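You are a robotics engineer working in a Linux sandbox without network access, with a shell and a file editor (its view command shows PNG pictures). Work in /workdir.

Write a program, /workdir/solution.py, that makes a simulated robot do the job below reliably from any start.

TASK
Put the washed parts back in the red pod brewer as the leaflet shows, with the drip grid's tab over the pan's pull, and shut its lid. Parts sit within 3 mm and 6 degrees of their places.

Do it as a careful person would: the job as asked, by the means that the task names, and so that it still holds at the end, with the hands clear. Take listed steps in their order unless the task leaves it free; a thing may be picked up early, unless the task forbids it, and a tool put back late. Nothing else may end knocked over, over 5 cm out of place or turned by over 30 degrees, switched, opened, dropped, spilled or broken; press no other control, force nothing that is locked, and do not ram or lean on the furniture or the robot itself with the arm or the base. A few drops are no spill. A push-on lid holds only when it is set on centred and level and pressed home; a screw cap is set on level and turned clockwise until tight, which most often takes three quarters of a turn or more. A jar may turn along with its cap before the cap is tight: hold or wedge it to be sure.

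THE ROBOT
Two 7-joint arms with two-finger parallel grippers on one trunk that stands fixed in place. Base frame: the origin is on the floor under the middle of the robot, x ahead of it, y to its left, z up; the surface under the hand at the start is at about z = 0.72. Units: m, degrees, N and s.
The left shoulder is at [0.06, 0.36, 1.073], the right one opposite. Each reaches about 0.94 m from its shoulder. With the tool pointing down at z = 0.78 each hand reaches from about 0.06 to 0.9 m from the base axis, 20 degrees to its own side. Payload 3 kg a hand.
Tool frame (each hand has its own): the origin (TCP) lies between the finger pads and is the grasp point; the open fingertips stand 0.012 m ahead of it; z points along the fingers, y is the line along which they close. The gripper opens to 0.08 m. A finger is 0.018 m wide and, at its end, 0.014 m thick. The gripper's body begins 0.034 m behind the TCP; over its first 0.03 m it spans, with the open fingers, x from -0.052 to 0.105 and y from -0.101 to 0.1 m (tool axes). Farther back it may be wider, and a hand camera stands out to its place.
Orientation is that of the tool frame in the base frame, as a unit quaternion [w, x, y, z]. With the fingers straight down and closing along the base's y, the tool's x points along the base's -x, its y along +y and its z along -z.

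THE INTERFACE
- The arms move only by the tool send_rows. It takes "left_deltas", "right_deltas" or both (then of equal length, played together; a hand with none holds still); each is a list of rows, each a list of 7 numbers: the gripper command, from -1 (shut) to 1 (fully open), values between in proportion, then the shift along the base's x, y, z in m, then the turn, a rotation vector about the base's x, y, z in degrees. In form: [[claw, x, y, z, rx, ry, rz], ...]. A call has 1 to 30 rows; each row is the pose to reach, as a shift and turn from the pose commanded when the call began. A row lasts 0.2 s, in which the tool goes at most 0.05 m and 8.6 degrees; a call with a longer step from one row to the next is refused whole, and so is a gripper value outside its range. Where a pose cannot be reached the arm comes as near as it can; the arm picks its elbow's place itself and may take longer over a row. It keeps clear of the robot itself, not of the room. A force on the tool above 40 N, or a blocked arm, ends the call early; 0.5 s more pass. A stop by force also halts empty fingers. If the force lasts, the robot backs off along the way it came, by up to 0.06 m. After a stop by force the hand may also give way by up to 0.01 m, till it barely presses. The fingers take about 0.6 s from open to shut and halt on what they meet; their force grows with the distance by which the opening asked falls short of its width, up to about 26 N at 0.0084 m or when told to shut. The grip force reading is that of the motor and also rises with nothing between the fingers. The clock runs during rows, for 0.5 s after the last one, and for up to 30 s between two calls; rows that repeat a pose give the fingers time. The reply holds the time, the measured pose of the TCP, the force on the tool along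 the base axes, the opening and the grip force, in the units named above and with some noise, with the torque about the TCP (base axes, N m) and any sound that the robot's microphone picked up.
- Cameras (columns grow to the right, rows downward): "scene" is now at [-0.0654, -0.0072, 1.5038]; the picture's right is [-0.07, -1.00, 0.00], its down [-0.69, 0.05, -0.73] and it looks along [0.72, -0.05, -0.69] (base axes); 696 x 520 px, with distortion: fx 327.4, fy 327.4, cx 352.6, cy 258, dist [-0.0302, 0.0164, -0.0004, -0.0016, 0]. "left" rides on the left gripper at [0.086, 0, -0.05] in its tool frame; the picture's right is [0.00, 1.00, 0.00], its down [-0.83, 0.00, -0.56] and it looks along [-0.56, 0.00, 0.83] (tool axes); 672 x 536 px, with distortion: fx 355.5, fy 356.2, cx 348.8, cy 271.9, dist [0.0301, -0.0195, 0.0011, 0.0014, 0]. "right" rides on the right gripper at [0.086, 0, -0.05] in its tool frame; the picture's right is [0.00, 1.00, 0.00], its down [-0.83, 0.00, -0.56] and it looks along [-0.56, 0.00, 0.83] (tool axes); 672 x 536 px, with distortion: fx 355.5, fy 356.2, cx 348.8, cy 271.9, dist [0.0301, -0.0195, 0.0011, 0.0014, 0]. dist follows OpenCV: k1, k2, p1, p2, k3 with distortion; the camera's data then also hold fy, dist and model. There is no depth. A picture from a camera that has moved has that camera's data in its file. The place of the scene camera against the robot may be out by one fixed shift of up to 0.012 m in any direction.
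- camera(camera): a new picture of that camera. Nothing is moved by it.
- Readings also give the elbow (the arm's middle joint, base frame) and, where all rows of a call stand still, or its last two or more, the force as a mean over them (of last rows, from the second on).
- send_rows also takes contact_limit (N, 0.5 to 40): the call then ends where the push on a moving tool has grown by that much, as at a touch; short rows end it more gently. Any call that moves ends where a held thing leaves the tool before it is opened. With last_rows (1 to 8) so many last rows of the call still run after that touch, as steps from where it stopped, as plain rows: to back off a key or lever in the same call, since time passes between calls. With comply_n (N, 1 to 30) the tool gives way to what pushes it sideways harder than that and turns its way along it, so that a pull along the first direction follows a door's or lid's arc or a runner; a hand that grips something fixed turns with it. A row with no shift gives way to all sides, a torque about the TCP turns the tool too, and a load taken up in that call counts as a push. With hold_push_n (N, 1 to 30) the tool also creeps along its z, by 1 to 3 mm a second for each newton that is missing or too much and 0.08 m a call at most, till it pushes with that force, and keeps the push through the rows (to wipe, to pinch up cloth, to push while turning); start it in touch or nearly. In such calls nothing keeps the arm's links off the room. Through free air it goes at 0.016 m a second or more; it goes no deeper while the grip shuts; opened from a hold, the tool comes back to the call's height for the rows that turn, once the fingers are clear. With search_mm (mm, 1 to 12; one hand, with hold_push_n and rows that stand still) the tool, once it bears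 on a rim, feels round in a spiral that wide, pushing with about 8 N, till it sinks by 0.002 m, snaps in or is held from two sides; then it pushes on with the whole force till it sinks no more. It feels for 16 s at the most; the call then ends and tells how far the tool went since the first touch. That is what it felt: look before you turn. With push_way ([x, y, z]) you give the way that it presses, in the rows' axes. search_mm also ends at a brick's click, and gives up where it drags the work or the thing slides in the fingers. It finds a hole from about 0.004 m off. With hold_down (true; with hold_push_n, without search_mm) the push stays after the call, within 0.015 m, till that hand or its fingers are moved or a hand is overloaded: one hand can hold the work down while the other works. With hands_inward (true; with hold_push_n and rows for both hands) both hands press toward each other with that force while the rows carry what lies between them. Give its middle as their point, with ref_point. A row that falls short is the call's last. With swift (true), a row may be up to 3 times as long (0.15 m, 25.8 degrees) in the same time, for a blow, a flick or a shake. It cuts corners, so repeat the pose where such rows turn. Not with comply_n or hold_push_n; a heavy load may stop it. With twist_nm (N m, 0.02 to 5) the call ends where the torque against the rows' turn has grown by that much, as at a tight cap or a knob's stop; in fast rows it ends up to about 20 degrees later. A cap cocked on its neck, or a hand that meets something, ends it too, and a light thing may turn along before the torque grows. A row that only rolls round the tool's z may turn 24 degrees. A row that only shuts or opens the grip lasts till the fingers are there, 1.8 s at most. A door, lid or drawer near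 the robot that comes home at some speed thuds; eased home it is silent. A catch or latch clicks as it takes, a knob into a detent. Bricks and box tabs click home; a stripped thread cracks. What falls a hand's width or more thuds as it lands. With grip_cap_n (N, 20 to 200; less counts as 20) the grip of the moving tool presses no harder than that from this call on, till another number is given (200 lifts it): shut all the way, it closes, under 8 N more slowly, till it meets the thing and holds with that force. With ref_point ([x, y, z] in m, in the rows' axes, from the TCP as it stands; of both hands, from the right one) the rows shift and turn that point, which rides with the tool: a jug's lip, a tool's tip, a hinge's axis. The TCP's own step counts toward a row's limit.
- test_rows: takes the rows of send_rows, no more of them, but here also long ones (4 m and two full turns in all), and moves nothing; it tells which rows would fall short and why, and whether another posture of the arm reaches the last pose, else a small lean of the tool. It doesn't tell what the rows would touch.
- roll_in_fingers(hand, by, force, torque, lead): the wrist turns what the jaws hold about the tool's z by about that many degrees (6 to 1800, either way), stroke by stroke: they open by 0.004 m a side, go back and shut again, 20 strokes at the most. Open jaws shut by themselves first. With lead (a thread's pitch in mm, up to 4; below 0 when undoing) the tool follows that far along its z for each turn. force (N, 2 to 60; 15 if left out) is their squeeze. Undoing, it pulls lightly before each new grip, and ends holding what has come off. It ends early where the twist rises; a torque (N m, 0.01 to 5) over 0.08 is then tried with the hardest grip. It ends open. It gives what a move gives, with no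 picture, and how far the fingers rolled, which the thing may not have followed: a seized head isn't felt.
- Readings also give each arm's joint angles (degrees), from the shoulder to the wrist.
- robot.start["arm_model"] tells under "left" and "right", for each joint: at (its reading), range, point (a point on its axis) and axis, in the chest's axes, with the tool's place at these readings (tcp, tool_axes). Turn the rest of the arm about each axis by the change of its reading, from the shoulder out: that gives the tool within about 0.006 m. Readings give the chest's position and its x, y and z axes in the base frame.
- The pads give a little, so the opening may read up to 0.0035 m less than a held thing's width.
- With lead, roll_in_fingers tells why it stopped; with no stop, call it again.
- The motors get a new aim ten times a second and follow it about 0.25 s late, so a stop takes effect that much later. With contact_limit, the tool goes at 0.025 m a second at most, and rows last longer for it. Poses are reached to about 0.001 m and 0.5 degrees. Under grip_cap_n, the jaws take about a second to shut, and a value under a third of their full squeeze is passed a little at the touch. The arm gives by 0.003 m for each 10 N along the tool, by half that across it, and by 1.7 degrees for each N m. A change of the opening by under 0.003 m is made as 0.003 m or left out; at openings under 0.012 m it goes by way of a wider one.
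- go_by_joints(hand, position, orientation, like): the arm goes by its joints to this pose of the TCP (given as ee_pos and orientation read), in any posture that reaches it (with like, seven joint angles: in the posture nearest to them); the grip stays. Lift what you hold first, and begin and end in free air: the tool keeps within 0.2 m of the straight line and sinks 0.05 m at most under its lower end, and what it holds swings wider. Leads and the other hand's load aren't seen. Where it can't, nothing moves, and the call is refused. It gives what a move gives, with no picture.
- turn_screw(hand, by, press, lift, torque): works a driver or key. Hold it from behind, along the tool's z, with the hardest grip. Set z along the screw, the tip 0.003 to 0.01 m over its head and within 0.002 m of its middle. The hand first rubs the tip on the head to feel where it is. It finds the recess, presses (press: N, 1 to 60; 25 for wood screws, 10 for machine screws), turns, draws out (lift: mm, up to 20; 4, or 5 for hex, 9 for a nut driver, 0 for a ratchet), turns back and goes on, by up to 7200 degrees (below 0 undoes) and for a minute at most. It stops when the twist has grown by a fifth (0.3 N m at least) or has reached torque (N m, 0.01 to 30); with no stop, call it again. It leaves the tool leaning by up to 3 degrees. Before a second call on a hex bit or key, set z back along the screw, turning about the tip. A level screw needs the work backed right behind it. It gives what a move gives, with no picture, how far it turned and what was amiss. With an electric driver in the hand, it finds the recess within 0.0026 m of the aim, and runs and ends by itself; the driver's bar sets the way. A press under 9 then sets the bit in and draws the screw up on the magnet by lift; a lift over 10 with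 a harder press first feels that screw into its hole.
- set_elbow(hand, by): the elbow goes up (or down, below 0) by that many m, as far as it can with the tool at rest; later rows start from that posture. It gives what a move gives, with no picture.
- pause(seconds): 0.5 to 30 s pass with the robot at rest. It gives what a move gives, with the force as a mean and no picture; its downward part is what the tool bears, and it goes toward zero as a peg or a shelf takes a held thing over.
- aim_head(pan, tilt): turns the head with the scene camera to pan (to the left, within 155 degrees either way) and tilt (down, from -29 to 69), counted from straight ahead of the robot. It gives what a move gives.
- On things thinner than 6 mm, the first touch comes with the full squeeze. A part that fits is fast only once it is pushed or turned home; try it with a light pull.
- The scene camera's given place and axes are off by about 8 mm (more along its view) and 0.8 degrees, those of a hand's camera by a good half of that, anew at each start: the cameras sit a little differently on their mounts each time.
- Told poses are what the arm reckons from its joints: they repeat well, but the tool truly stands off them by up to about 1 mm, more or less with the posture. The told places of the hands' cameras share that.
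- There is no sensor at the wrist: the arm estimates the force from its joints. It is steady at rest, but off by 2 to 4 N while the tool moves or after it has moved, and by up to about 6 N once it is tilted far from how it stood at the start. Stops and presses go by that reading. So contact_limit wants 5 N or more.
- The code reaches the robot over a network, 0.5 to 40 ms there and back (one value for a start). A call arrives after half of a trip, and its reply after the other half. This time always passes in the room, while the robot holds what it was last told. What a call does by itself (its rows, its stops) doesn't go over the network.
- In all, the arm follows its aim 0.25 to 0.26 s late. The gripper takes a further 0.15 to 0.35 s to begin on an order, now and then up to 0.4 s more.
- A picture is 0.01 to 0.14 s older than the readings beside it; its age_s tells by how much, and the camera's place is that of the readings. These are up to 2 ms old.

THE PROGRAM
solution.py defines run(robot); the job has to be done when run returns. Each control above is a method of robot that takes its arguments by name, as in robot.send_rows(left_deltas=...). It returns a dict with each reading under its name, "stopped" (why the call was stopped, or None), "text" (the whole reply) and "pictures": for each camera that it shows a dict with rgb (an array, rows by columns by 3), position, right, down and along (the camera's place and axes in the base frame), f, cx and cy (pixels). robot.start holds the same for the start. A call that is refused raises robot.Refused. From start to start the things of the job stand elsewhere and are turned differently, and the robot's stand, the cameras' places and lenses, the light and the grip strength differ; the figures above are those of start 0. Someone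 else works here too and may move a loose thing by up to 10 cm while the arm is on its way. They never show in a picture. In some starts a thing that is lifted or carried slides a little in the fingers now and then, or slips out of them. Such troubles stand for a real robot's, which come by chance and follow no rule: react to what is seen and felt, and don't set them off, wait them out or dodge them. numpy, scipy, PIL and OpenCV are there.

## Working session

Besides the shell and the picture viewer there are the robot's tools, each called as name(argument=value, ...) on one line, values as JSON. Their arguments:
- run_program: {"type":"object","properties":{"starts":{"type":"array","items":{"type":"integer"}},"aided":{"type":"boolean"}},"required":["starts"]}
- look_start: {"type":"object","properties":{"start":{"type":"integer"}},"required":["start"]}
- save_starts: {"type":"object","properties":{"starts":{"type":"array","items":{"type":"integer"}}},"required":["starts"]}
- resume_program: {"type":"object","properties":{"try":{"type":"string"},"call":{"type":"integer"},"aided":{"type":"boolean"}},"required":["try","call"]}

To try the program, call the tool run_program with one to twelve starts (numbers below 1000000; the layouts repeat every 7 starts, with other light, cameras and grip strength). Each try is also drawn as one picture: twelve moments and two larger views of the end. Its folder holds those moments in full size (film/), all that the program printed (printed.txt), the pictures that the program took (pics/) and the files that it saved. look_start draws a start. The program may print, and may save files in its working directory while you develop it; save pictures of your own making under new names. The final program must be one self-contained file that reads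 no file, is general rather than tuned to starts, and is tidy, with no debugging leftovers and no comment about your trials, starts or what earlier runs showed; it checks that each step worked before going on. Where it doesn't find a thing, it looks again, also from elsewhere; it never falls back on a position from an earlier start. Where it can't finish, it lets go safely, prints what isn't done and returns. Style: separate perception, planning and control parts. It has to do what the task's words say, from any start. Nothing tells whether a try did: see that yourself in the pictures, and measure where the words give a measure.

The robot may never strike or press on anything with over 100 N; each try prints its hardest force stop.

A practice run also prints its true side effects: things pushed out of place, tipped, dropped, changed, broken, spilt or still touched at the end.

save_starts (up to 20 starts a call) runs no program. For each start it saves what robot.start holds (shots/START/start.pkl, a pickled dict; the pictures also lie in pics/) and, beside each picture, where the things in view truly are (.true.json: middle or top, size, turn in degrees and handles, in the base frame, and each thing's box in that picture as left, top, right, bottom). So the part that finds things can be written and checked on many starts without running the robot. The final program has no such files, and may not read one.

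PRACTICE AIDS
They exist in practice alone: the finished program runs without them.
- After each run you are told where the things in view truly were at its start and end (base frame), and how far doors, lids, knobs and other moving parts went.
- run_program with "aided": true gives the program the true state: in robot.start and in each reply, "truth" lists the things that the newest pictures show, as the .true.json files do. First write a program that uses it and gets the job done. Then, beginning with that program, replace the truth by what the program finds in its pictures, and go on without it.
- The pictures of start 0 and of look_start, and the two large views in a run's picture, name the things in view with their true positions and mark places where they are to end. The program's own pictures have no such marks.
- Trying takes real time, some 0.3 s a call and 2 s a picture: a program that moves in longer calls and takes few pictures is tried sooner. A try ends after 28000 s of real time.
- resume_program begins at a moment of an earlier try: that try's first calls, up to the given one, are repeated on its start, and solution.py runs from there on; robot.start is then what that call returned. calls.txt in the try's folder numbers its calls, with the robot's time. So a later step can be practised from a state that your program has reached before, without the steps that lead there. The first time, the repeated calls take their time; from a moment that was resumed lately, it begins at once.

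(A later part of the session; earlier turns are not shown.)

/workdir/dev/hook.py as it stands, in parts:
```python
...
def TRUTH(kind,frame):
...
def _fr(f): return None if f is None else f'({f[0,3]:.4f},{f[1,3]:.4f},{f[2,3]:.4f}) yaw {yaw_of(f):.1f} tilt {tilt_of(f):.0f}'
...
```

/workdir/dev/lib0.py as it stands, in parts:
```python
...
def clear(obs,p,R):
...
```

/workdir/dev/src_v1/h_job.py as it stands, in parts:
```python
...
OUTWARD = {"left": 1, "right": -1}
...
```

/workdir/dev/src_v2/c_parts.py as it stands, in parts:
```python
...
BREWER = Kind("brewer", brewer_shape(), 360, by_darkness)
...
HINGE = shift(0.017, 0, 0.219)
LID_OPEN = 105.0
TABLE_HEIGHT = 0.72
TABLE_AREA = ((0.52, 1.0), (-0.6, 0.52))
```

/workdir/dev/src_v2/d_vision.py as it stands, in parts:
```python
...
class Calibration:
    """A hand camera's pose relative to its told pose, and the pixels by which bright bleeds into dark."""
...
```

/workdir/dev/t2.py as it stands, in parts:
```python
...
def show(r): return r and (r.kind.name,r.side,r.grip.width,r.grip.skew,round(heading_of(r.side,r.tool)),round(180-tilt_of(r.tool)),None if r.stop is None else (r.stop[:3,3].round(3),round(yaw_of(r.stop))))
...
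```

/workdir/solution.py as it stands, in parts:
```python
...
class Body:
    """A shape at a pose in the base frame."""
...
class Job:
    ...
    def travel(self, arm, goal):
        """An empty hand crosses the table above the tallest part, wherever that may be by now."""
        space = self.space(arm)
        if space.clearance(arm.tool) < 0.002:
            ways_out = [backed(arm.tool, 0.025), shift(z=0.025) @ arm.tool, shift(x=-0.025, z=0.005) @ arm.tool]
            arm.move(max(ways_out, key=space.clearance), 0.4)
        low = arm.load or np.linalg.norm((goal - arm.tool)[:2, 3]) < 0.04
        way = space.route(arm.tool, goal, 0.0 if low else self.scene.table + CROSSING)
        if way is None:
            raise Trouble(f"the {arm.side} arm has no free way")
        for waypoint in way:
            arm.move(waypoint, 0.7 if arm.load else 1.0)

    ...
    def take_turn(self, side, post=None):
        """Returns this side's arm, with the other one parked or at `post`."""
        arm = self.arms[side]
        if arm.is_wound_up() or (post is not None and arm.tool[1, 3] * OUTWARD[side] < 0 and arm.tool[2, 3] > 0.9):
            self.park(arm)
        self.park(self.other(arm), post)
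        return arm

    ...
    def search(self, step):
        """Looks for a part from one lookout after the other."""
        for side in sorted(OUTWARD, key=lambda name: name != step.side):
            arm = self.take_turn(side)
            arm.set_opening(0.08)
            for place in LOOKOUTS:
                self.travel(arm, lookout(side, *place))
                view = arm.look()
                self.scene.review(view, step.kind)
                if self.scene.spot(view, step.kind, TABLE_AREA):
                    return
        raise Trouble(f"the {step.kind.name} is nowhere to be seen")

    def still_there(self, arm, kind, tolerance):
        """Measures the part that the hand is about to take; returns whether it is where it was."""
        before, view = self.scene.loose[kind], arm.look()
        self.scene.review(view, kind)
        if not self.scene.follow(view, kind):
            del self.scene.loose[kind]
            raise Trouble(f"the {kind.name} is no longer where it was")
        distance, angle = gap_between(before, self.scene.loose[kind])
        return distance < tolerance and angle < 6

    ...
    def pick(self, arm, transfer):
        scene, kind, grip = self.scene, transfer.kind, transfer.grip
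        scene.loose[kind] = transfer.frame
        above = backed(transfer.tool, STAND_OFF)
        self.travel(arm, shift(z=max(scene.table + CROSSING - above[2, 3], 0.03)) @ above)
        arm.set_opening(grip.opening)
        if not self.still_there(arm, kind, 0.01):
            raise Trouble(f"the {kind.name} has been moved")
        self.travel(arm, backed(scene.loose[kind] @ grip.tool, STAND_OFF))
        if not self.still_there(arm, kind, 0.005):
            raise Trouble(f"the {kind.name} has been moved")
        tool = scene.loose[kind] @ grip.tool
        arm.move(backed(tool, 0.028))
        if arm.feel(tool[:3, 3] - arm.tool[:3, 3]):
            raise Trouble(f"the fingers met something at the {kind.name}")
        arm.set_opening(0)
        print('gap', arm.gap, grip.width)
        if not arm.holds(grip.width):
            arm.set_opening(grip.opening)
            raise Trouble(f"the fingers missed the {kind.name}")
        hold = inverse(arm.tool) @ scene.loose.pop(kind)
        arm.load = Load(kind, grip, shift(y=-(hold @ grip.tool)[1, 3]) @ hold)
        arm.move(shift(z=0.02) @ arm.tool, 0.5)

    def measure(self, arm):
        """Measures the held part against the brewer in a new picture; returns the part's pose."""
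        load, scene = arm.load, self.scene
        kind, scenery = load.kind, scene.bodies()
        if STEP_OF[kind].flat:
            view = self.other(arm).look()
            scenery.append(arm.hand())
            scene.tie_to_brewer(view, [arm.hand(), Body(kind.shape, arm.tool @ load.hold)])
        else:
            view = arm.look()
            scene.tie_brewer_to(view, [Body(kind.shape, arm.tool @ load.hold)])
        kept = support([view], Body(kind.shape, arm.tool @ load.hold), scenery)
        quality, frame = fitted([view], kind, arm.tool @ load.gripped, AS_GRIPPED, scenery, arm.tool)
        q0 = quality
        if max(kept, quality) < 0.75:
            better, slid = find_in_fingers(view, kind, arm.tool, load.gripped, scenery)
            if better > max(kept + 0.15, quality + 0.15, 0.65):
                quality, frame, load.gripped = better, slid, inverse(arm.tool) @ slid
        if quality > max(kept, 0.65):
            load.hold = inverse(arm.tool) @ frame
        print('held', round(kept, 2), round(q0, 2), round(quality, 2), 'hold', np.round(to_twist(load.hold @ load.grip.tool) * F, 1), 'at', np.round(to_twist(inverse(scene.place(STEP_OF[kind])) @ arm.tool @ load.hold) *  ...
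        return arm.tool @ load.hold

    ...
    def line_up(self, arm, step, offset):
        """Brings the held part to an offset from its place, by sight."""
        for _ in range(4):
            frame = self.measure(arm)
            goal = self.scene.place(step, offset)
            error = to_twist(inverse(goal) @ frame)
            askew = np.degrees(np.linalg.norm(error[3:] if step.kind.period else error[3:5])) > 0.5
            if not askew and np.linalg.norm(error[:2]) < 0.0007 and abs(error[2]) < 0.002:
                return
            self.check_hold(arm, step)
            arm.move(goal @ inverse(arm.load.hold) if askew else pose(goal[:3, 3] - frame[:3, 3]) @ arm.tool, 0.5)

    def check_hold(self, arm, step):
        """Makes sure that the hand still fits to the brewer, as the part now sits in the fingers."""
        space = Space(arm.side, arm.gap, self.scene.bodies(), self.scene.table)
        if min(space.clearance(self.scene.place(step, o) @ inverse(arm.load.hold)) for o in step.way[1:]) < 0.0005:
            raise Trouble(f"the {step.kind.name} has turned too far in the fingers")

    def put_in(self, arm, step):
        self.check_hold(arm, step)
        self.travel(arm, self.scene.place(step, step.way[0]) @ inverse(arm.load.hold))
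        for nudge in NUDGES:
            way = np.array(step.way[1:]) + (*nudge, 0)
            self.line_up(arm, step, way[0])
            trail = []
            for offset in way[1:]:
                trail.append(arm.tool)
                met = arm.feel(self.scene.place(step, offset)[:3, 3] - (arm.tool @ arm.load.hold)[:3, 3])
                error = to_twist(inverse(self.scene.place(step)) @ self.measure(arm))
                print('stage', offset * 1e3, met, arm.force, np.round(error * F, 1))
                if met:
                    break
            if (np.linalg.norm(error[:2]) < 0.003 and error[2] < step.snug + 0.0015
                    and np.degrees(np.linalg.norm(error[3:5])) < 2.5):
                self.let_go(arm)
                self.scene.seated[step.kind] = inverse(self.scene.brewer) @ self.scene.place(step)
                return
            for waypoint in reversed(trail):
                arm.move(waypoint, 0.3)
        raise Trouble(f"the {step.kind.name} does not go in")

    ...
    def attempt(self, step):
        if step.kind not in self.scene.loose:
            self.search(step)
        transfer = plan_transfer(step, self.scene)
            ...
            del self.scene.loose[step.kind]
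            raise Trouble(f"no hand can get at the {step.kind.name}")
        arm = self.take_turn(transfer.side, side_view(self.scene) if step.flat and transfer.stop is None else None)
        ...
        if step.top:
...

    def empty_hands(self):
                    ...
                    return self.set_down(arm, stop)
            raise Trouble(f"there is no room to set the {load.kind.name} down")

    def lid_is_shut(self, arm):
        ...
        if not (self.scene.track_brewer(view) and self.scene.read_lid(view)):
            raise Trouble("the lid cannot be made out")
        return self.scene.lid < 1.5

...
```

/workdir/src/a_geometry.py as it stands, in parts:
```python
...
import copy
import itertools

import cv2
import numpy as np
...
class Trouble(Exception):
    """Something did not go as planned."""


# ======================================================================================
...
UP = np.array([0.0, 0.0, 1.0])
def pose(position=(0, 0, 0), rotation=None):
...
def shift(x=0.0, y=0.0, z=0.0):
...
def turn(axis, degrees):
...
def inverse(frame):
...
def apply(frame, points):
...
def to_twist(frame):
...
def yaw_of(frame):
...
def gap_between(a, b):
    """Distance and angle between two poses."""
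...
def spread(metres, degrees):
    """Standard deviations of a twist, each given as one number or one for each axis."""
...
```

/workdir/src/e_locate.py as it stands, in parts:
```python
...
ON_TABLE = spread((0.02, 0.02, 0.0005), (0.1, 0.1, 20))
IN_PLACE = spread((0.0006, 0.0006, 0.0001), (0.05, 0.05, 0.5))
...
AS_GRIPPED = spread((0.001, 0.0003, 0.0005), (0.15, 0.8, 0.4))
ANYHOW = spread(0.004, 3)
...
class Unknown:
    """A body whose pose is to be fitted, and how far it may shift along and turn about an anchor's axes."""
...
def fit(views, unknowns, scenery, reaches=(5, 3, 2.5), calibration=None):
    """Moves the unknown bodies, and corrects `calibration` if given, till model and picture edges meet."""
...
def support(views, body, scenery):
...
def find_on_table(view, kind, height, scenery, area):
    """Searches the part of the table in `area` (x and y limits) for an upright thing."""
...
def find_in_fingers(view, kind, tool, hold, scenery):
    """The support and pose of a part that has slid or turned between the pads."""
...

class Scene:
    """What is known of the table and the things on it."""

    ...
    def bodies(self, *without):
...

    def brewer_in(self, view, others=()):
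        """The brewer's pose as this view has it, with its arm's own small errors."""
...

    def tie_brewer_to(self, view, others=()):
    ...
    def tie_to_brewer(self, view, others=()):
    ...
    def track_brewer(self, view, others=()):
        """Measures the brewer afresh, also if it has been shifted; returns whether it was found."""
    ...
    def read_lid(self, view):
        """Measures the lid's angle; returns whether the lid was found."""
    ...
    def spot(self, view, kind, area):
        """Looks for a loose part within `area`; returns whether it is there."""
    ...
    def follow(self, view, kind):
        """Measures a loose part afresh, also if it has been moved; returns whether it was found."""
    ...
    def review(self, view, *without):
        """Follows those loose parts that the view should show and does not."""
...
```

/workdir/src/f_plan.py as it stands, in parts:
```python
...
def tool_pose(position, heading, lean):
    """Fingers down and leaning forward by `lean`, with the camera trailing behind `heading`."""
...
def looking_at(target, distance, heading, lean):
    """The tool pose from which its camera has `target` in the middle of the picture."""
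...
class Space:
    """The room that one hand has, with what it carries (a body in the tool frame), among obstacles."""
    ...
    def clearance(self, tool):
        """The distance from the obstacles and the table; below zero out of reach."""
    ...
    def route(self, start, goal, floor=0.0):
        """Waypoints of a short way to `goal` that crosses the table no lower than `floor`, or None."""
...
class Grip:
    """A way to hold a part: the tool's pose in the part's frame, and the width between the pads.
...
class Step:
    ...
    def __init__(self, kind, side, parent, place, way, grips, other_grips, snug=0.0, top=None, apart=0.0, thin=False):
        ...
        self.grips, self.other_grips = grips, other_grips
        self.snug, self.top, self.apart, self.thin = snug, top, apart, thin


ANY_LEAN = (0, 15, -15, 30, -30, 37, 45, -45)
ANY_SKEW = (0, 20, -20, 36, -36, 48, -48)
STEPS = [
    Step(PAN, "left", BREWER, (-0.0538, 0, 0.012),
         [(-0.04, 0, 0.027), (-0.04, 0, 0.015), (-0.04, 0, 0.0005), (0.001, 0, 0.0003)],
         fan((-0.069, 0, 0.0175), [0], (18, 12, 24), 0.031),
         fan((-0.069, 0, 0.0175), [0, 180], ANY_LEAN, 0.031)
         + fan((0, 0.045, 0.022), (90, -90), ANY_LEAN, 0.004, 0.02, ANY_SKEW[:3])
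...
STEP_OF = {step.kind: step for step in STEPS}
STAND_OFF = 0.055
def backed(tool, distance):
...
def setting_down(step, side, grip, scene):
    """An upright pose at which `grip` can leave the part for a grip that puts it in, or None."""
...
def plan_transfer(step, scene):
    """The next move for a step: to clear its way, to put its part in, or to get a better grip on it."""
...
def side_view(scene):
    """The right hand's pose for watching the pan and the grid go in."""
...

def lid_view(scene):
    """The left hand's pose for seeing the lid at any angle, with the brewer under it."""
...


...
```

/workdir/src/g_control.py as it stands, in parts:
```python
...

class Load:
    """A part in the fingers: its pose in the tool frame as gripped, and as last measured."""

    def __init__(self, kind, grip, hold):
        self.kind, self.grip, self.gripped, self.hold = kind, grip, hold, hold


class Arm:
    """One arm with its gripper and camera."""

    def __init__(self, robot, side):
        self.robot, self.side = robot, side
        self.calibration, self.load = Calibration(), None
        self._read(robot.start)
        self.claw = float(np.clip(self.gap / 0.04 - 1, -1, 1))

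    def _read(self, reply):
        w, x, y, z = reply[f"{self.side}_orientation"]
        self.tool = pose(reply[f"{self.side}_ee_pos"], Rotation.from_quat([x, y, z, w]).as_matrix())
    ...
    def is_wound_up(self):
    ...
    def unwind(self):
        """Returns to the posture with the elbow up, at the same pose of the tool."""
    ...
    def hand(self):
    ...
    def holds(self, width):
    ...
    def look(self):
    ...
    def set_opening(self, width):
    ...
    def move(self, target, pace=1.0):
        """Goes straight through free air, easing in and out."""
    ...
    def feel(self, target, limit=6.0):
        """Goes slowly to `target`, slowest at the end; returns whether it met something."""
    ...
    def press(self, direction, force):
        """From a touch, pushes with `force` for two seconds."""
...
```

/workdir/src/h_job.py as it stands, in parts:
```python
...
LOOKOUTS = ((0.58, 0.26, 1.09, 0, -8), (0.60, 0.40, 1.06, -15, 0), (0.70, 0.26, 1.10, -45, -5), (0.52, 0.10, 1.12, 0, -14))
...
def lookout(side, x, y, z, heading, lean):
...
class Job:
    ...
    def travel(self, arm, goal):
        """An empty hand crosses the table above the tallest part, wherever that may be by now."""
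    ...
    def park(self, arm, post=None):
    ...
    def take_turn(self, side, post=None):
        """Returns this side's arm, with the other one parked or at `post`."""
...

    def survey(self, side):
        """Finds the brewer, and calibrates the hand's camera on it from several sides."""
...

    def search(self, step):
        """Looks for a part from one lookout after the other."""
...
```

```bash
cd /workdir && python3 - <<'E'
p='src/h_job.py'; s=open(p).read()

a=s.index('    def survey(self, side):'); b=s.index('    def search(self, step):')
s=s[:a]+'''    def survey(self, side, place):
        """Finds the brewer, calibrates the hand's camera on it from several sides, and spots the parts."""
        arm, scene = self.take_turn(side), self.scene
        arm.set_opening(0.08)
        self.travel(arm, lookout(side, *place))
        views, known = [arm.look()], scene.brewer
        if known is None:
            quality, frame = find_on_table(views[0], BREWER, scene.table, [], BREWER_AREA)
            if quality < 0.25:
                raise Trouble("the brewer is not to be seen")
            scene.brewer = frame
        for distance, heading, lean in ((0.33, -80, 8), (0.30, -45, 28), (0.33, 0, 12), (0.40, -25, -8)):
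            heading = yaw_of(scene.brewer) + heading * OUTWARD[side]
            self.travel(arm, looking_at(apply(scene.brewer, (0, 0, 0.11)), distance, heading, lean))
            views.append(arm.look())
        if not scene.calibrate(views, arm.calibration):
            scene.brewer, arm.calibration = None, Calibration()
            raise Trouble("the pictures of the brewer do not agree")
        for step in STEPS:
            if step.side == side:
                scene.spot(views[0], step.kind, (TABLE_AREA[0], sorted((0.0, 0.52 * OUTWARD[side]))))
        return True

    def check_brewer(self):
        """Measures the brewer afresh with a free hand's camera, in case it has been shifted."""
        for arm in sorted(self.arms.values(), key=lambda arm: bool(self.other(arm).load or self.other(arm) is self.busy))[::-1]:
            if not arm.load:
                other = self.other(arm)
                if not other.load:
                    self.park(other)
                for place in LOOKOUTS[:3]:
                    self.travel(arm, lookout(arm.side, *place))
                    if self.scene.track_brewer(arm.look(), [other.hand()]):
                        return
        raise Trouble("the brewer is nowhere to be seen")

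'''+s[b:]
open(p,'w').write(s)
E
sed -n 1,60p runs/017_start3/printed.txt | cut -c1-200; tail -12 runs/017_start3/printed.txt | cut -c1-200; tail -12 runs/017_start5/printed.txt | cut -c1-200
```

```text
[v1 t=9] find brewer 0.40 (0.7016,-0.0530,0.7198) yaw -7.2 tilt 0 1.9s
brewer 0.4043478260869565
[v2 t=16] [v3 t=19] [v4 t=22] [v5 t=26] calib [0.89, 0.88, 0.79, 0.93, 0.88] [ -0.09  -1.71 -10.72  -0.12   0.35   0.15] 0.34
find water tank 0.85 (0.7236,-0.4247,0.7197) yaw 17.3 tilt 0 2.1s
find water filter 0.99 (0.6629,-0.3252,0.7196) yaw 0.2 tilt 0 0.6s
find tank cover 1.00 (0.8374,-0.2990,0.7198) yaw -85.3 tilt 0 1.4s
[v6 t=38] [v7 t=43] [v8 t=46] [v9 t=50] [v10 t=53] calib [0.85, 0.95, 0.93, 0.95, 0.95] [ 1.06 -0.74  0.79 -0.21  0.2  -0.13] 0.28
find drip pan 1.00 (0.7753,0.1194,0.7201) yaw -14.1 tilt 0 3.2s
find drip grid 0.98 (0.8938,0.2807,0.7205) yaw 4.9 tilt 0 5.4s
find pod holder 1.00 (0.6209,0.1089,0.7201) yaw -0.5 tilt 0 0.6s

PLAN drip pan at (0.7753,0.1194,0.7201) yaw -14.1 tilt 0: ('drip pan', 'left', 'w 0.031 heading -14 lean 18 stop', None) 0.1s
[v11 t=71] follow drip pan True 0.97 [-0.1 -0.1  0.  -0. ]
[v12 t=74] follow drip pan True 0.92 [0.2 0.4 0.4 0.1]
gap 0.032 0.031
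[v13 t=90] (brewer 0.89 [ 0.4 -0.1  0. ]) held 0.97 0.97 0.97 hold [ 0.1 -0.  -0.1 -0.  -0.1  0. ] at [-39.8  -0.5  26.6  -0.4  -0.1   0.2] ERR [-1.  -0.1  0.6] tilt 0.3/0
[v14 t=91] (brewer 0.89 [ 0.5 -0.1 -0. ]) held 0.91 0.91 0.91 hold [ 0.1 -0.  -0.1 -0.  -0.1  0. ] at [-40.    1.1  14.9  -0.3  -0.1   0.2] ERR [-0.9  0.6  1. ] tilt 0.2/0
[v15 t=92] (brewer 0.89 [ 0.5 -0.2 -0.1]) held 0.91 0.88 0.88 hold [ 0.1 -0.  -0.1 -0.  -0.1  0. ] at [-40.   -0.   14.8  -0.3  -0.1   0.2] ERR [-1.1  0.5  0.9] tilt 0.2/0
[v16 t=94] (brewer 0.89 [ 0.5 -0.1 -0.1]) held 0.87 0.88 0.88 hold [-0.4  0.1  0.   0.   0.1  0. ] at [-39.4  -0.6   0.7  -0.4   0.    0.1] ERR [-0.6 -0.1  0.7] tilt 0.4/0
stage [-40.    0.    0.5] False [ 2.1 -0.5  1.6] [-39.4  -0.6   0.7  -0.4   0.    0.1]
[v17 t=98] (brewer 0.9 [ 0.5 -0.1  0. ]) held 0.89 0.9 0.9 hold [ 0.  -0.   0.1  0.   0.   0.1] at [-0.3  0.2  0.3 -0.3 -0.   0.1] ERR [-0.8 -0.1  0.4] tilt 0.2/0
stage [1.  0.  0.3] False [-0.6 -0.2  1. ] [-0.3  0.2  0.3 -0.3 -0.   0.1]
[v18 t=101] (brewer 0.35 [ 0.2 -0.1  0.4]) [v19 t=101] (brewer 0.9 [ 0.5 -0.  -0.1]) placed drip pan 0.93 [-0.1  0.4  0.4 -0.5 -0.1 -0.4] ERR [-0.5  0.2  0.4] tilt 0.5/0
   flat 0.92 [-0.   0.5  0.1 -0.  -0.  -0.3]

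PLAN drip grid at (0.8938,0.2807,0.7205) yaw 4.9 tilt 0: ('drip grid', 'left', 'w 0.032 heading 5 lean 28 stop', None) 0.1s
[v20 t=110] follow drip grid True 0.92 [-0.7  0.3  0.3 -0.1]
[v21 t=112] follow drip grid True 0.84 [-2.  -0.5 -0.3 -0. ]
gap 0.0317 0.032
[v22 t=130] (brewer 0.9 [ 0.5 -0.1 -0.1]) held 0.83 0.91 0.91 hold [-2.3 -0.1  0.5 -0.1  0.1  0.6] at [-13.5  -0.6  21.4  -0.2   0.4  -0.3] ERR [-1.5  0.8  0.3] tilt 0.4/0
TROUBLE drip grid the drip grid has turned too far in the fingers

PLAN drip grid at (0.6991,0.2921,0.7203) yaw 0.0 tilt 0: ('drip grid', 'left', 'w 0.032 heading -0 lean 28 stop', None) 0.1s
[v23 t=149] follow drip grid True 0.97 [ 0.8  0.7  0.4 -0.3]
[v24 t=151] follow drip grid True 0.93 [ 0.5  0.3 -0.1 -0.1]
gap 0.0317 0.032
[v25 t=168] (brewer 0.9 [ 0.5 -0.   0. ]) held 0.91 0.91 0.91 hold [-0.1  0.1 -0.4 -0.   0.1 -0. ] at [-15.6  -0.3  20.7  -0.1   0.3  -0.1] ERR [-0.6  0.4  0.6] tilt 0.3/0
[v26 t=169] (brewer 0.9 [ 0.4 -0.1  0. ]) held 0.85 0.86 0.86 hold [-0.1  0.1 -0.5  0.   0.1 -0.2] at [-0.   0.2 10.5 -0.1  0.   0.1] ERR [-1.1  0.5  0.4] tilt 0.1/0
[v27 t=170] (brewer 0.9 [ 0.5 -0.  -0. ]) held 0.96 0.98 0.98 hold [ 0.7  0.1 -0.7 -0.   0.1  0.1] at [-0.7 -0.1  0.2  0.1  0.  -0.2] ERR [-1.8  0.3  0.2] tilt 0.1/0
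stage [0. 0. 0.] False [ 3.5 -2.   2.3] [-0.7 -0.1  0.2  0.1  0.  -0.2]
[v28 t=174] (brewer 0.63 [-0.1 -0.2  0.4]) [v29 t=174] (brewer 0.9 [ 0.5  0.  -0.4]) placed drip grid 0.94 [-0.5  0.4 -0.1 -0.1  0.2 -0.3] ERR [-1.7  0.7  0.2] tilt 0.2/0
   flat 0.94 [-0.6  0.3 -0.1 -0.   0.  -0.3]

PLAN water tank at (0.7236,-0.4247,0.7197) yaw 17.3 tilt 0: ('water tank', 'right', 'w 0.003 heading 107 lean 15 stop', None) 0.1s
UNWIND left [70.1, 39.7, -29.7, 121.1, 12.5, 1.2, 28.8]
[v30 t=187] follow water tank True 0.87 [ 0.3 -2.2  0.2  1.8]
[v31 t=189] follow water tank True 0.90 [ 0.  -0.2  0.1 -0. ]
gap 0.003 0.003
[v32 t=207] (brewer 0.75 [ 0.   0.3 -0.9]) held 0.05 0.77 0.77 hold [-0.7  0.7  0.6 -0.2 -0.  -0.1] at [-1.4  0.  30.1 -0.2  0.3 -0.3] ERR [-1.   1.  -0.2] tilt 0.0/0
[v33 t=208] (brewer 0.66 [ 0.2 -0.1  0.1]) held 0.83 0.81 0.81 hold [-0.7  0.7  0.6 -0.2 -0.  -0.1] at [ 0.1  0.  18.2 -0.2  0.2 -0.3] ERR [-0.4  0.7  0.1] tilt 0.0/0
[v34 t=210] (brewer 0.6 [-0.2  0.1  0.1]) held 0.78 0.84 0.84 hold [-1.4  0.4  0.6 -0.  -0.   0.4] at [ 0.3 -0.1 -0.2 -0.1  0.2 -0.8] ERR [-0.4  0.8 -0.2] tilt 0.0/0
stage [ 0.  0. -1.] False [2.5 0.8 1.2] [ 0.1  0.1 -0.  -0.2  0.2 -0.8]
[v35 t=214] (brewer 0.86 [ 0.1  0.1 -0.1]) placed water tank 0.86 [ 0.5 -0.6 -0.4 -0.3 -0.2 -0.6] ERR [-0.6  0.6 -0.5] tilt 0.3/0
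   flat 0.8 [ 0.1 -0.4 -0.1 -0.  -0.  -0. ]

PLAN water filter at (0.6629,-0.3252,0.7196) yaw 0.2 tilt 0: ('water filter', 'right', 'w 0.02 heading 45 lean 15 stop', None) 0.7s
[v36 t=219] follow water filter True 0.94 [-0.8  0.6 -0.7  2.4]
[v37 t=220] follow water filter True 0.96 [ 0.2  0.  -0.1  1. ]
gap 0.02 0.02
[v38 t=234] (brewer 0.87 [ 0.3  0.2 -0.2]) held 0.58 0.84 0.84 hold [ 0.5  0.8 -0.5  0.3 -0.1 -0.2] at [ -0.2   0.1 179.6   0.1  -0.4   0.1] ERR [-0.5  1.5 -0.8] tilt 0.0/1
lid 20 False [4.6 3.  2.8] 0.0438 [-1.4  0.5 -1.4 -0.1 -0.  -0.1]
lid 10 False [2.5 2.8 4.3] 0.0438 [ 0.2 -0.2 -0.8 -0.2  0.3 -0.1]
lid 4 False [1.  1.4 4.1] 0.0438 [ 0.6 -0.1 -0.6 -0.4 -0.4 -0.1]
<< 387.2 ['heard: thud'] >>
True [0.3 0.8 2.9] [-0.6 -0.1  1.4]
lid press 12 [-0.7  1.1  8.6] [-0.6 -0.1  1.3]
lid press 25 [-0.1  1.5 24.1] [-0.5 -0.1  1.2]
<<short left 10 mm 0.6 deg goal (0.5646,-0.0290,0.9703) yaw 171.9 tilt 126 heading -8 stretch 0.432 [106.3, 47.9, -75.7, 130.0, -39.0, -13.7, 89.8] >>
[v56 t=405] track 0.76 [-1.9  0.7  0.1 -0.   0.   0.1]
lid 0.86 0.18684208619701856
SHUT True
UNWIND left [-47.2, 36.8, 75.8, 107.3, -17.7, 50.1, -51.9]
lid 45 False [ 6.7  1.  -0.9] 0.044 [-0.7  0.2  0.2  0.1  0.   0.1]
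lid 20 False [5.3 2.2 2.4] 0.044 [-0.8  0.1 -0.4  0.1  0.1  0. ]
lid 10 False [5.7 1.1 3.3] 0.0438 [ 0.   0.1 -0.2 -0.1 -0.4 -0.1]
lid 4 False [4.3 4.5 3.8] 0.044 [ 0.3 -0.2  0.1 -0.1  0.1 -0. ]
<< 455.0 ['heard: thud'] >>
True [2.  4.8 2.3] [-0.  -0.1  2.5]
lid press 12 [ 4.6  5.1 12.7] [-0.1 -0.2  2.3]
lid press 25 [ 3.1  6.4 23.5] [-0.1 -0.2  2. ]
<<short left 10 mm 0.5 deg goal (0.5657,-0.0430,0.9720) yaw -163.6 tilt 126 heading 16 stretch 0.482 [81.4, 24.1, -38.6, 117.6, -65.6, 35.1, 118.0] >>
[v63 t=470] track 0.78 [-1.5 -0.  -0.1  0.  -0.   0.3]
lid 0.88 0.1668982480544466
SHUT True
```

```bash
cd /workdir && cat > src/h_job.py <<'E'
# ======================================================================================
# The job
# ======================================================================================

CROSSING = 0.19
PARKING = (0.67, 0.44, 1.03, -20, 0)
LOOKOUTS = ((0.58, 0.26, 1.09, 0, -8), (0.60, 0.40, 1.06, -15, 0), (0.70, 0.26, 1.10, -45, -5), (0.52, 0.10, 1.12, 0, -14))
NUDGES = [(0, 0), (0, 0)] + [(r * np.cos(a), r * np.sin(a)) for r, first in ((0.0012, 0), (0.002, np.pi / 4))
                             for a in first + np.array([0, 2, 1, 3]) * np.pi / 2]
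ATTEMPTS = 9


def lookout(side, x, y, z, heading, lean):
    return tool_pose((x, y * OUTWARD[side], z), heading * OUTWARD[side], lean)


class Job:
    def __init__(self, robot):
        self.arms = {side: Arm(robot, side) for side in OUTWARD}
        self.scene = Scene()
        self.surveyed = set()

    # Getting about

    def other(self, arm):
        return next(other for other in self.arms.values() if other is not arm)

    def space(self, arm):
        load = Body(arm.load.kind.shape, arm.load.hold) if arm.load else None
        return Space(arm.side, arm.gap, [*self.scene.bodies(), self.other(arm).hand()], self.scene.table, load)

    def travel(self, arm, goal):
        """An empty hand crosses the table above the tallest part, wherever that may be by now."""
        space = self.space(arm)
        if space.clearance(arm.tool) < 0.002:
            ways_out = [backed(arm.tool, 0.025), shift(z=0.025) @ arm.tool, shift(x=-0.025, z=0.005) @ arm.tool]
            arm.move(max(ways_out, key=space.clearance), 0.4)
        low = arm.load or np.linalg.norm((goal - arm.tool)[:2, 3]) < 0.04
        way = space.route(arm.tool, goal, 0.0 if low else self.scene.table + CROSSING)
        if way is None:
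            raise Trouble(f"the {arm.side} arm has no free way")
        for waypoint in way:
            arm.move(waypoint, 0.7 if arm.load else 1.0)

    def park(self, arm, post=None):
        parking = lookout(arm.side, *PARKING)
        if arm.is_wound_up():
            self.travel(arm, parking)
            arm.unwind()
        post = parking if post is None else post
        if gap_between(arm.tool, post)[0] > 0.01:
            self.travel(arm, post)

    def take_turn(self, side, post=None):
        """Returns this side's arm, with the other one parked or at `post`."""
        arm = self.arms[side]
        if arm.is_wound_up() or (post is not None and arm.tool[1, 3] * OUTWARD[side] < 0 and arm.tool[2, 3] > 0.9):
            self.park(arm)
        self.park(self.other(arm), post)
        return arm

    # Finding things

    def survey(self, side, attempt):
        """Finds the brewer, calibrates the hand's camera on it from several sides, and spots the parts."""
        scene = self.scene
        for arm in self.arms.values():
            if not self.surveyed and arm.tool[2, 3] < LOOKOUTS[0][2] - 0.005:
                arm.move(shift(z=LOOKOUTS[0][2] - arm.tool[2, 3]) @ arm.tool)
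        arm = self.take_turn(side)
        arm.set_opening(0.08)
        self.travel(arm, lookout(side, *LOOKOUTS[attempt % len(LOOKOUTS)]))
        views = [arm.look()]
        if (attempt or not self.surveyed) and not scene.guess_brewer(views[0]):
            raise Trouble("the brewer is not to be seen")
        for distance, heading, lean in ((0.33, -80, 8), (0.30, -45, 28), (0.33, 0, 12), (0.40, -25, -8)):
            heading = yaw_of(scene.brewer) + heading * OUTWARD[side]
            self.travel(arm, looking_at(apply(scene.brewer, (0, 0, 0.11)), distance, heading, lean))
            views.append(arm.look())
        if not scene.calibrate(views, arm.calibration):
            arm.calibration = Calibration()
            raise Trouble("the pictures of the brewer do not agree")
        self.surveyed.add(side)
        for step in STEPS:
            if step.side == side:
                scene.spot(views[0], step.kind, (TABLE_AREA[0], sorted((0.0, 0.52 * OUTWARD[side]))))
        return True

    def check_brewer(self):
        """Measures the brewer afresh with a free hand's camera, in case it has been shifted."""
        arm = min(self.arms.values(), key=lambda arm: (bool(arm.load), arm.tool[2, 3]))
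        other = self.other(arm)
        if not other.load:
            self.park(other)
        for place in LOOKOUTS[:3]:
            self.travel(arm, lookout(arm.side, *place))
            if self.scene.track_brewer(arm.look(), [other.hand()]):
                return
        raise Trouble("the brewer is nowhere to be seen")

    def search(self, step):
        """Looks for a part from one lookout after the other."""
        for side in sorted(OUTWARD, key=lambda name: name != step.side):
            arm = self.take_turn(side)
            arm.set_opening(0.08)
            for place in LOOKOUTS:
                self.travel(arm, lookout(side, *place))
                view = arm.look()
                self.scene.review(view, step.kind)
                if self.scene.spot(view, step.kind, TABLE_AREA):
                    return
        raise Hopeless(f"the {step.kind.name} is nowhere to be seen")

    def sight(self, arm, kind, tolerance):
        """Measures the part that the hand is about to take; returns the view if it is where it was."""
        before, view = self.scene.loose[kind], arm.look()
        self.scene.review(view, kind)
        if not self.scene.follow(view, kind):
            del self.scene.loose[kind]
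            raise Moved(f"the {kind.name} is no longer where it was")
        distance, angle = gap_between(before, self.scene.loose[kind])
        if distance > tolerance or angle > 6:
            raise Moved(f"the {kind.name} has been moved")
        return view

    def measure(self, arm):
        """Measures the held part against the brewer in a new picture; returns the part's pose."""
        load, scene = arm.load, self.scene
        held, scenery = Body(load.kind.shape, arm.tool @ load.hold), []
        if STEP_OF[load.kind].thin:
            view, scenery = self.other(arm).look(), [arm.hand()]
            scene.tie_to_brewer(view, [held, *scenery])
        else:
            view = arm.look()
            scene.tie_brewer_to(view, [held])
        load.measure(view, arm.tool, scene.bodies() + scenery)
        return arm.tool @ load.hold

    # Handling parts

    def pick(self, arm, transfer):
        scene, kind, grip = self.scene, transfer.kind, transfer.grip
        scene.loose[kind] = transfer.frame
        above = backed(transfer.tool, STAND_OFF)
        self.travel(arm, shift(z=max(scene.table + CROSSING - above[2, 3], 0.03)) @ above)
        arm.set_opening(grip.opening)
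        views = [self.sight(arm, kind, 0.01)]
        self.travel(arm, backed(scene.loose[kind] @ grip.approach, STAND_OFF))
        views.append(self.sight(arm, kind, 0.005))
        _, frame = fitted(views, kind, scene.loose[kind], ON_TABLE, scene.bodies(kind), None, (4, 2.5))
        tool = frame @ grip.approach
        arm.move(backed(tool, 0.028))
        if arm.feel(tool):
            arm.move(backed(tool, STAND_OFF), 0.5)
            raise Moved(f"the fingers met something at the {kind.name}")
        arm.set_opening(0)
        if not arm.holds(grip.width):
            arm.set_opening(grip.opening)
            arm.move(backed(tool, STAND_OFF), 0.5)
            raise Moved(f"the fingers missed the {kind.name}")
        del scene.loose[kind]
        miss = inverse(arm.tool) @ tool
        arm.load = Load(kind, grip, shift(y=-miss[1, 3]) @ miss @ inverse(grip.tool))
        arm.move(shift(z=0.02) @ arm.tool, 0.5)

    def let_go(self, arm):
        load, arm.load = arm.load, None
        arm.set_opening(load.grip.opening - 0.003)
        arm.move(backed(arm.tool, STAND_OFF), 0.5)

    def set_down(self, arm, frame):
        kind = arm.load.kind
        self.travel(arm, shift(z=0.02) @ frame @ inverse(arm.load.hold))
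        if not STEP_OF[kind].thin:
            self.measure(arm)
        arm.move(shift(z=0.012) @ frame @ inverse(arm.load.hold))
        arm.feel(shift(z=-0.0125) @ arm.tool)
        self.scene.loose[kind] = frame
        self.let_go(arm)

    def empty_hands(self):
        for arm in [arm for arm in self.arms.values() if arm.load]:
            load = arm.load
            for hold in (load.hold, inverse(load.grip.tool)):
                stop = setting_down(STEP_OF[load.kind], arm.side, Grip(inverse(hold), load.grip.width, 0.016), self.scene)
                if stop is not None:
                    load.hold = hold
                    return self.set_down(arm, stop)
            raise Trouble(f"there is no room to set the {load.kind.name} down")

    def line_up(self, arm, step, offset):
        """Brings the held part to an offset from its place, by sight."""
        for _ in range(4):
            frame = self.measure(arm)
            goal = self.scene.place(step) @ offset
            error = to_twist(inverse(goal) @ frame)
            askew = np.degrees(np.linalg.norm(error[3:] if step.kind.period else error[3:5])) > 0.5
            if not askew and np.linalg.norm(error[:2]) < 0.0007 and abs(error[2]) < 0.002:
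                return
            self.check_hold(arm, step)
            arm.move(goal @ inverse(arm.load.hold) if askew else pose(goal[:3, 3] - frame[:3, 3]) @ arm.tool, 0.5)

    def check_hold(self, arm, step):
        """Makes sure that the hand still fits to the brewer, as the part now sits in the fingers."""
        space = Space(arm.side, arm.gap, self.scene.bodies(), self.scene.table)
        place = shift(z=0.002) @ self.scene.place(step)
        if min(space.clearance(place @ offset @ inverse(arm.load.hold)) for offset in step.way[1:]) < 0.0003:
            raise Trouble(f"the {step.kind.name} has turned too far in the fingers")

    def put_in(self, arm, step):
        scene = self.scene
        self.check_hold(arm, step)
        self.travel(arm, scene.place(step) @ step.way[0] @ inverse(arm.load.hold))
        for nudge in NUDGES:
            way = [shift(*nudge) @ offset for offset in step.way[1:]]
            self.line_up(arm, step, way[0])
            trail = []
            for offset in way[1:]:
                trail.append(arm.tool)
                met = arm.feel(scene.place(step) @ offset @ inverse(arm.load.hold))
                frame = self.measure(arm)
                if met and gap_between(frame, scene.place(step) @ offset)[0] > 0.0025:
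                    break
            if step.is_home(scene, frame, step.snug + 0.0015):
                scene.seated[step.kind] = inverse(scene.brewer) @ scene.place(step)
                return self.let_go(arm)
            for waypoint in reversed(trail):
                arm.move(waypoint, 0.3)
        raise Trouble(f"the {step.kind.name} does not go in")

    def tamp(self, arm, step):
        """Pushes a part home with the fingertips."""
        tips, edge = step.grips[0].tool[:3, :3], np.array([0.009, 0, 0.012])
        tool = self.scene.place(step) @ pose(step.top - tips @ edge, tips)
        arm.set_opening(step.apart)
        arm.move(shift(z=step.snug + 0.008) @ tool)
        arm.feel(shift(z=-0.002) @ tool)
        for force in (12, 22, 30):
            arm.press(-UP, force)
            if arm.tool[2, 3] - tool[2, 3] < 0.0007:
                break
        arm.move(shift(z=0.022) @ arm.tool, 0.5)
        arm.move(backed(arm.tool, 0.03))
        arm.set_opening(0.06)

    def confirm(self, arm, step):
        """Measures a part that has been let go in its place."""
        kind, scene = step.kind, self.scene
        views, scenery = [arm.look()], scene.bodies(kind)
        scene.tie_brewer_to(views[0])
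        if step.thin:
            views.append(self.other(arm).look())
            scene.tie_to_brewer(views[1], [arm.hand()])
        quality, frame = fitted(views, kind, scene.place(step), ANYHOW, scenery)
        if quality > 0.35 and step.is_home(scene, frame, 0.0025):
            scene.seated[kind] = inverse(scene.brewer) @ fitted(views, kind, scene.place(step), IN_PLACE, scenery)[1]
            return True
        del scene.seated[kind]
        raise Trouble(f"the {kind.name} does not sit right")

    def fit_part(self, step, _):
        """One move toward having a step done; returns whether it is."""
        if step.kind not in self.scene.loose:
            self.search(step)
        transfer = plan_transfer(step, self.scene)
        if transfer is None:
            del self.scene.loose[step.kind]
            raise Moved(f"no hand can get at the {step.kind.name}")
        arm = self.take_turn(transfer.side, side_view(self.scene) if step.thin and transfer.stop is None else None)
        self.pick(arm, transfer)
        if transfer.stop is not None:
            self.set_down(arm, transfer.stop)
            return False
        self.put_in(arm, step)
        if step.top:
            self.tamp(arm, step)
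        return self.confirm(arm, step)

    # The lid

    def lid_is_shut(self, arm):
        for heading in (-75, -55, -90):
            self.travel(arm, lid_view(self.scene, heading))
            view = arm.look()
            if self.scene.track_brewer(view) and self.scene.read_lid(view):
                return self.scene.lid < 1.5
        raise Trouble("the lid cannot be made out")

    def shut_lid(self, attempt):
        """Leads the lid down by its handle and presses it home; returns whether it is shut."""
        arm, scene = self.take_turn("left"), self.scene
        arm.set_opening(0.06)
        if self.lid_is_shut(arm):
            return True
        tool = lid_tool(scene, scene.lid)
        self.travel(arm, backed(tool, 0.03))
        try:
            if arm.feel(tool):
                raise Trouble("the fingers met something at the lid")
            arm.set_opening(0)
            if not arm.holds(HANDLE_WIDTH):
                raise Trouble("the fingers missed the lid's handle")
            for end, pace, limit in ((55, 2.0, 25), (8, 2.0, 25), (-1, 0.4, 8)):
                angles = np.arange(end, scene.lid, pace)[::-1]
                if len(angles) and arm.follow([lid_tool(scene, angle) for angle in angles[-29:]], limit):
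                    scene.lid = lid_angle(scene, arm.tool)
                    break
                scene.lid = max(min(end, scene.lid), 0)
            if scene.lid < 8:
                arm.press(-UP, min(15 + 10 * attempt, 30))
        finally:
            arm.set_opening(0.06)
            arm.move(backed(arm.tool, 0.05))
        return self.lid_is_shut(arm)

    # The whole

    def insist(self, action, *subject):
        """Repeats an action till it reports success, and takes stock after each setback."""
        unsettled = False
        for attempt in range(ATTEMPTS):
            try:
                if unsettled and len(self.surveyed) == len(self.arms):
                    self.check_brewer()
                    self.empty_hands()
                unsettled = False
                if action(*subject, attempt):
                    return
            except Trouble as trouble:
                print(f"Setback: {trouble}.")
                unsettled = not isinstance(trouble, Moved)
        raise Hopeless("too many setbacks")

    def withdraw(self):
        """Sets down whatever is still held and takes both hands clear."""
        for action in (self.empty_hands, self.empty_hands, *(partial(self.park, arm) for arm in self.arms.values())):
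            try:
                action()
            except Trouble as trouble:
                print(f"While withdrawing: {trouble}.")

    def run(self):
        try:
            for side in ("right", "left"):
                self.insist(self.survey, side)
            for step in STEPS:
                self.insist(self.fit_part, step)
            self.insist(self.shut_lid)
            print("All parts are in place and the lid is shut.")
        except Hopeless as reason:
            missing = [f"the {step.kind.name} is not in" for step in STEPS if step.kind not in self.scene.seated]
            print(f"Stopping, since {reason}. Not done: {', '.join(missing + ['the lid is not shut'])}.")
        self.withdraw()


def run(robot):
    Job(robot).run()
E
python3 - <<'E'
p='/workdir/src/a_geometry.py'; s=open(p).read()
s=s.replace('''    """Something did not go as planned."""

''','''    """Something did not go as planned, and the scene may have changed."""


class Moved(Trouble):
    """A loose part is not where it was taken to be."""


class Hopeless(Exception):
    """The job cannot be finished."""

''')
s=s.replace('import itertools\n','import itertools\nfrom functools import partial\n')
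open(p,'w').write(s)

p='/workdir/src/c_parts.py'; s=open(p).read()
s=s.replace('''LID_OPEN = 105.0
''','''LID_OPEN = 105.0
HANDLE, HANDLE_WIDTH = (-0.111, 0, 0.001), 0.044
''').replace('''TABLE_AREA = ((0.52, 1.0), (-0.6, 0.52))
''','''TABLE_AREA = ((0.52, 1.0), (-0.6, 0.52))
BREWER_AREA = ((0.58, 0.86), (-0.2, 0.16))
''')
open(p,'w').write(s)

p='/workdir/src/e_locate.py'; s=open(p).read()
s=s.replace('''    def brewer_in(self''','''    def guess_brewer(self, view):
        """Finds the brewer roughly, with a camera that is not yet calibrated."""
        quality, frame = find_on_table(view, BREWER, self.table, [], BREWER_AREA)
        if quality > 0.25:
            self.brewer = frame
        return quality > 0.25

    def calibrate(self, views, calibration):
        """Fits the brewer and a camera's errors to several views; returns whether they agree."""
        brewer = Body(BREWER.shape, self.brewer)
        unknown = Unknown(brewer, spread((0.02, 0.02, 0.003), (0.1, 0.1, 5)))
        fit(views, [unknown], self.bodies(BREWER), (18, 12, 8, 5, 3, 2.5), calibration)
        agreed = support(views, brewer, self.bodies(BREWER)) > 0.65
        if agreed:
            self.brewer, self.table = brewer.frame, brewer.frame[2, 3]
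        return agreed

    def brewer_in(self''')
s=s.replace('''class Scene:''','''class Load:
    """A part in the fingers: its pose in the tool frame as gripped, and as last measured."""

    def __init__(self, kind, grip, hold):
        self.kind, self.grip, self.gripped, self.hold = kind, grip, hold, hold

    def measure(self, view, tool, scenery):
        kept = support([view], Body(self.kind.shape, tool @ self.hold), scenery)
        quality, frame = fitted([view], self.kind, tool @ self.gripped, AS_GRIPPED, scenery, tool)
        if max(kept, quality) < 0.75:
            better, slid = find_in_fingers(view, self.kind, tool, self.gripped, scenery)
            if better > max(kept + 0.15, quality + 0.15, 0.65):
                quality, frame, self.gripped = better, slid, inverse(tool) @ slid
        if quality > max(kept, 0.65):
            self.hold = inverse(tool) @ frame


class Scene:''')
open(p,'w').write(s)

p='/workdir/src/g_control.py'; s=open(p).read()
a=s.index('class Load:'); b=s.index('class Arm:')
s=s[:a]+s[b:]
open(p,'w').write(s)

p='/workdir/src/f_plan.py'; s=open(p).read()
s=s.replace('''        self.snug, self.top, self.apart, self.thin = snug, top, apart, thin
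''','''        self.snug, self.top, self.apart, self.thin = snug, top, apart, thin

    def is_home(self, scene, frame, height):
        """Whether a part at `frame` is in its place, or no more than `height` above it."""
        error = to_twist(inverse(scene.place(self)) @ frame)
        turned = np.degrees(np.linalg.norm(error[3:] if self.kind.period else error[3:5]))
        return np.linalg.norm(error[:2]) < 0.003 and error[2] < height and turned < 3
''')
a=s.index('def lid_view')
s=s[:a]+'''def lid_view(scene, heading):
    """The left hand's pose for seeing the lid at any angle, with the brewer under it."""
    return looking_at(apply(scene.brewer, (-0.02, 0, 0.2)), 0.30, yaw_of(scene.brewer) + heading, 25)


def lid_tool(scene, angle):
    """The tool pose that holds the lid's handle by its sides, with the lid open by `angle`."""
    handle = apply(HINGE @ turn("y", angle), HANDLE)
    return scene.brewer @ tool_pose(handle, 0, np.interp(angle, (0, LID_OPEN), (55, 30)))


def lid_angle(scene, tool):
    """How far the lid is open, with its handle in the hand at `tool`."""
    x, _, z = (inverse(scene.brewer @ HINGE) @ tool)[:3, 3]
    return max(float(np.degrees(np.arctan2(z, -x))), 0.0)


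'''
open(p,'w').write(s)

p='/workdir/dev/hook.py'; s=open(p).read()
s+='''
def _method(cls,name,show):
    f=getattr(cls,name)
    def g(self,*a,**k):
        r=f(self,*a,**k); show(r,self,*a,**k); return r
    setattr(cls,name,g)
def _tw(a,b): return np.round(to_twist(inverse(a)@b)*F,1)
_fitted=fitted; _Q=[]
def fitted(*a,**k):
    r=_fitted(*a,**k); _Q.append((a[1],r)); del _Q[:-60]; return r
_method(Scene,'calibrate',lambda r,S,views,c:_bi.print('calib',r,[round(support([v],Body(BREWER.shape,S.brewer),S.bodies(BREWER)),2) for v in views],np.round(to_twist(c.error)*F,2),round(c.bleed,2)))
_method(Scene,'brewer_in',lambda r,S,*a:_bi.print(f'(brewer {_Q[-1][1][0]:.2f} {_tw(S.brewer,r)[:3]})',end=' '))
_method(Scene,'track_brewer',lambda r,S,*a:_bi.print(f'track {r} {_Q[-1][1][0]:.2f}',_fr(S.brewer)))
_method(Scene,'read_lid',lambda r,S,*a:_bi.print(f'lid read {r} {S.lid:.1f}'))
_method(Load,'measure',lambda r,L,v,tool,sc:_bi.print(f'held {support([v],Body(L.kind.shape,tool@L.hold),sc):.2f} hold',np.round(to_twist(L.hold@L.grip.tool)*F,1),'at',_tw(_JOB[0].scene.place(STEP_OF[L.kind]),tool@L.hold) if STEP_OF[L.kind].parent in (BREWER,*_JOB[0].scene.seated) else '',TRUTH(L.kind,tool@L.hold)))
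_method(Arm,'follow',lambda r,A,poses,limit:_bi.print('  feel',r,A.force,'short',np.round((A.tool-poses[-1])[:3,3]*1e3,1)))
_method(Arm,'press',lambda r,A,d,f:_bi.print('  press',f,A.force,'z %.4f'%A.tool[2,3]))
_method(Arm,'set_opening',lambda r,A,w:w==0 and _bi.print('  gap',A.gap))
_method(Arm,'unwind',lambda r,A:_bi.print('UNWIND',A.side))
def _placed(r,J,arm,step):
    for k,(q,f) in _Q[-2:]: _bi.print('placed',k.name,round(q,2),_tw(J.scene.place(step),f),TRUTH(k,f))
_method(Job,'confirm',_placed)
'''
open(p,'w').write(s)
E
bash dev/build.sh && python3 -m pyflakes solution.py
```

```text
python3.13: No module named pyflakes
```

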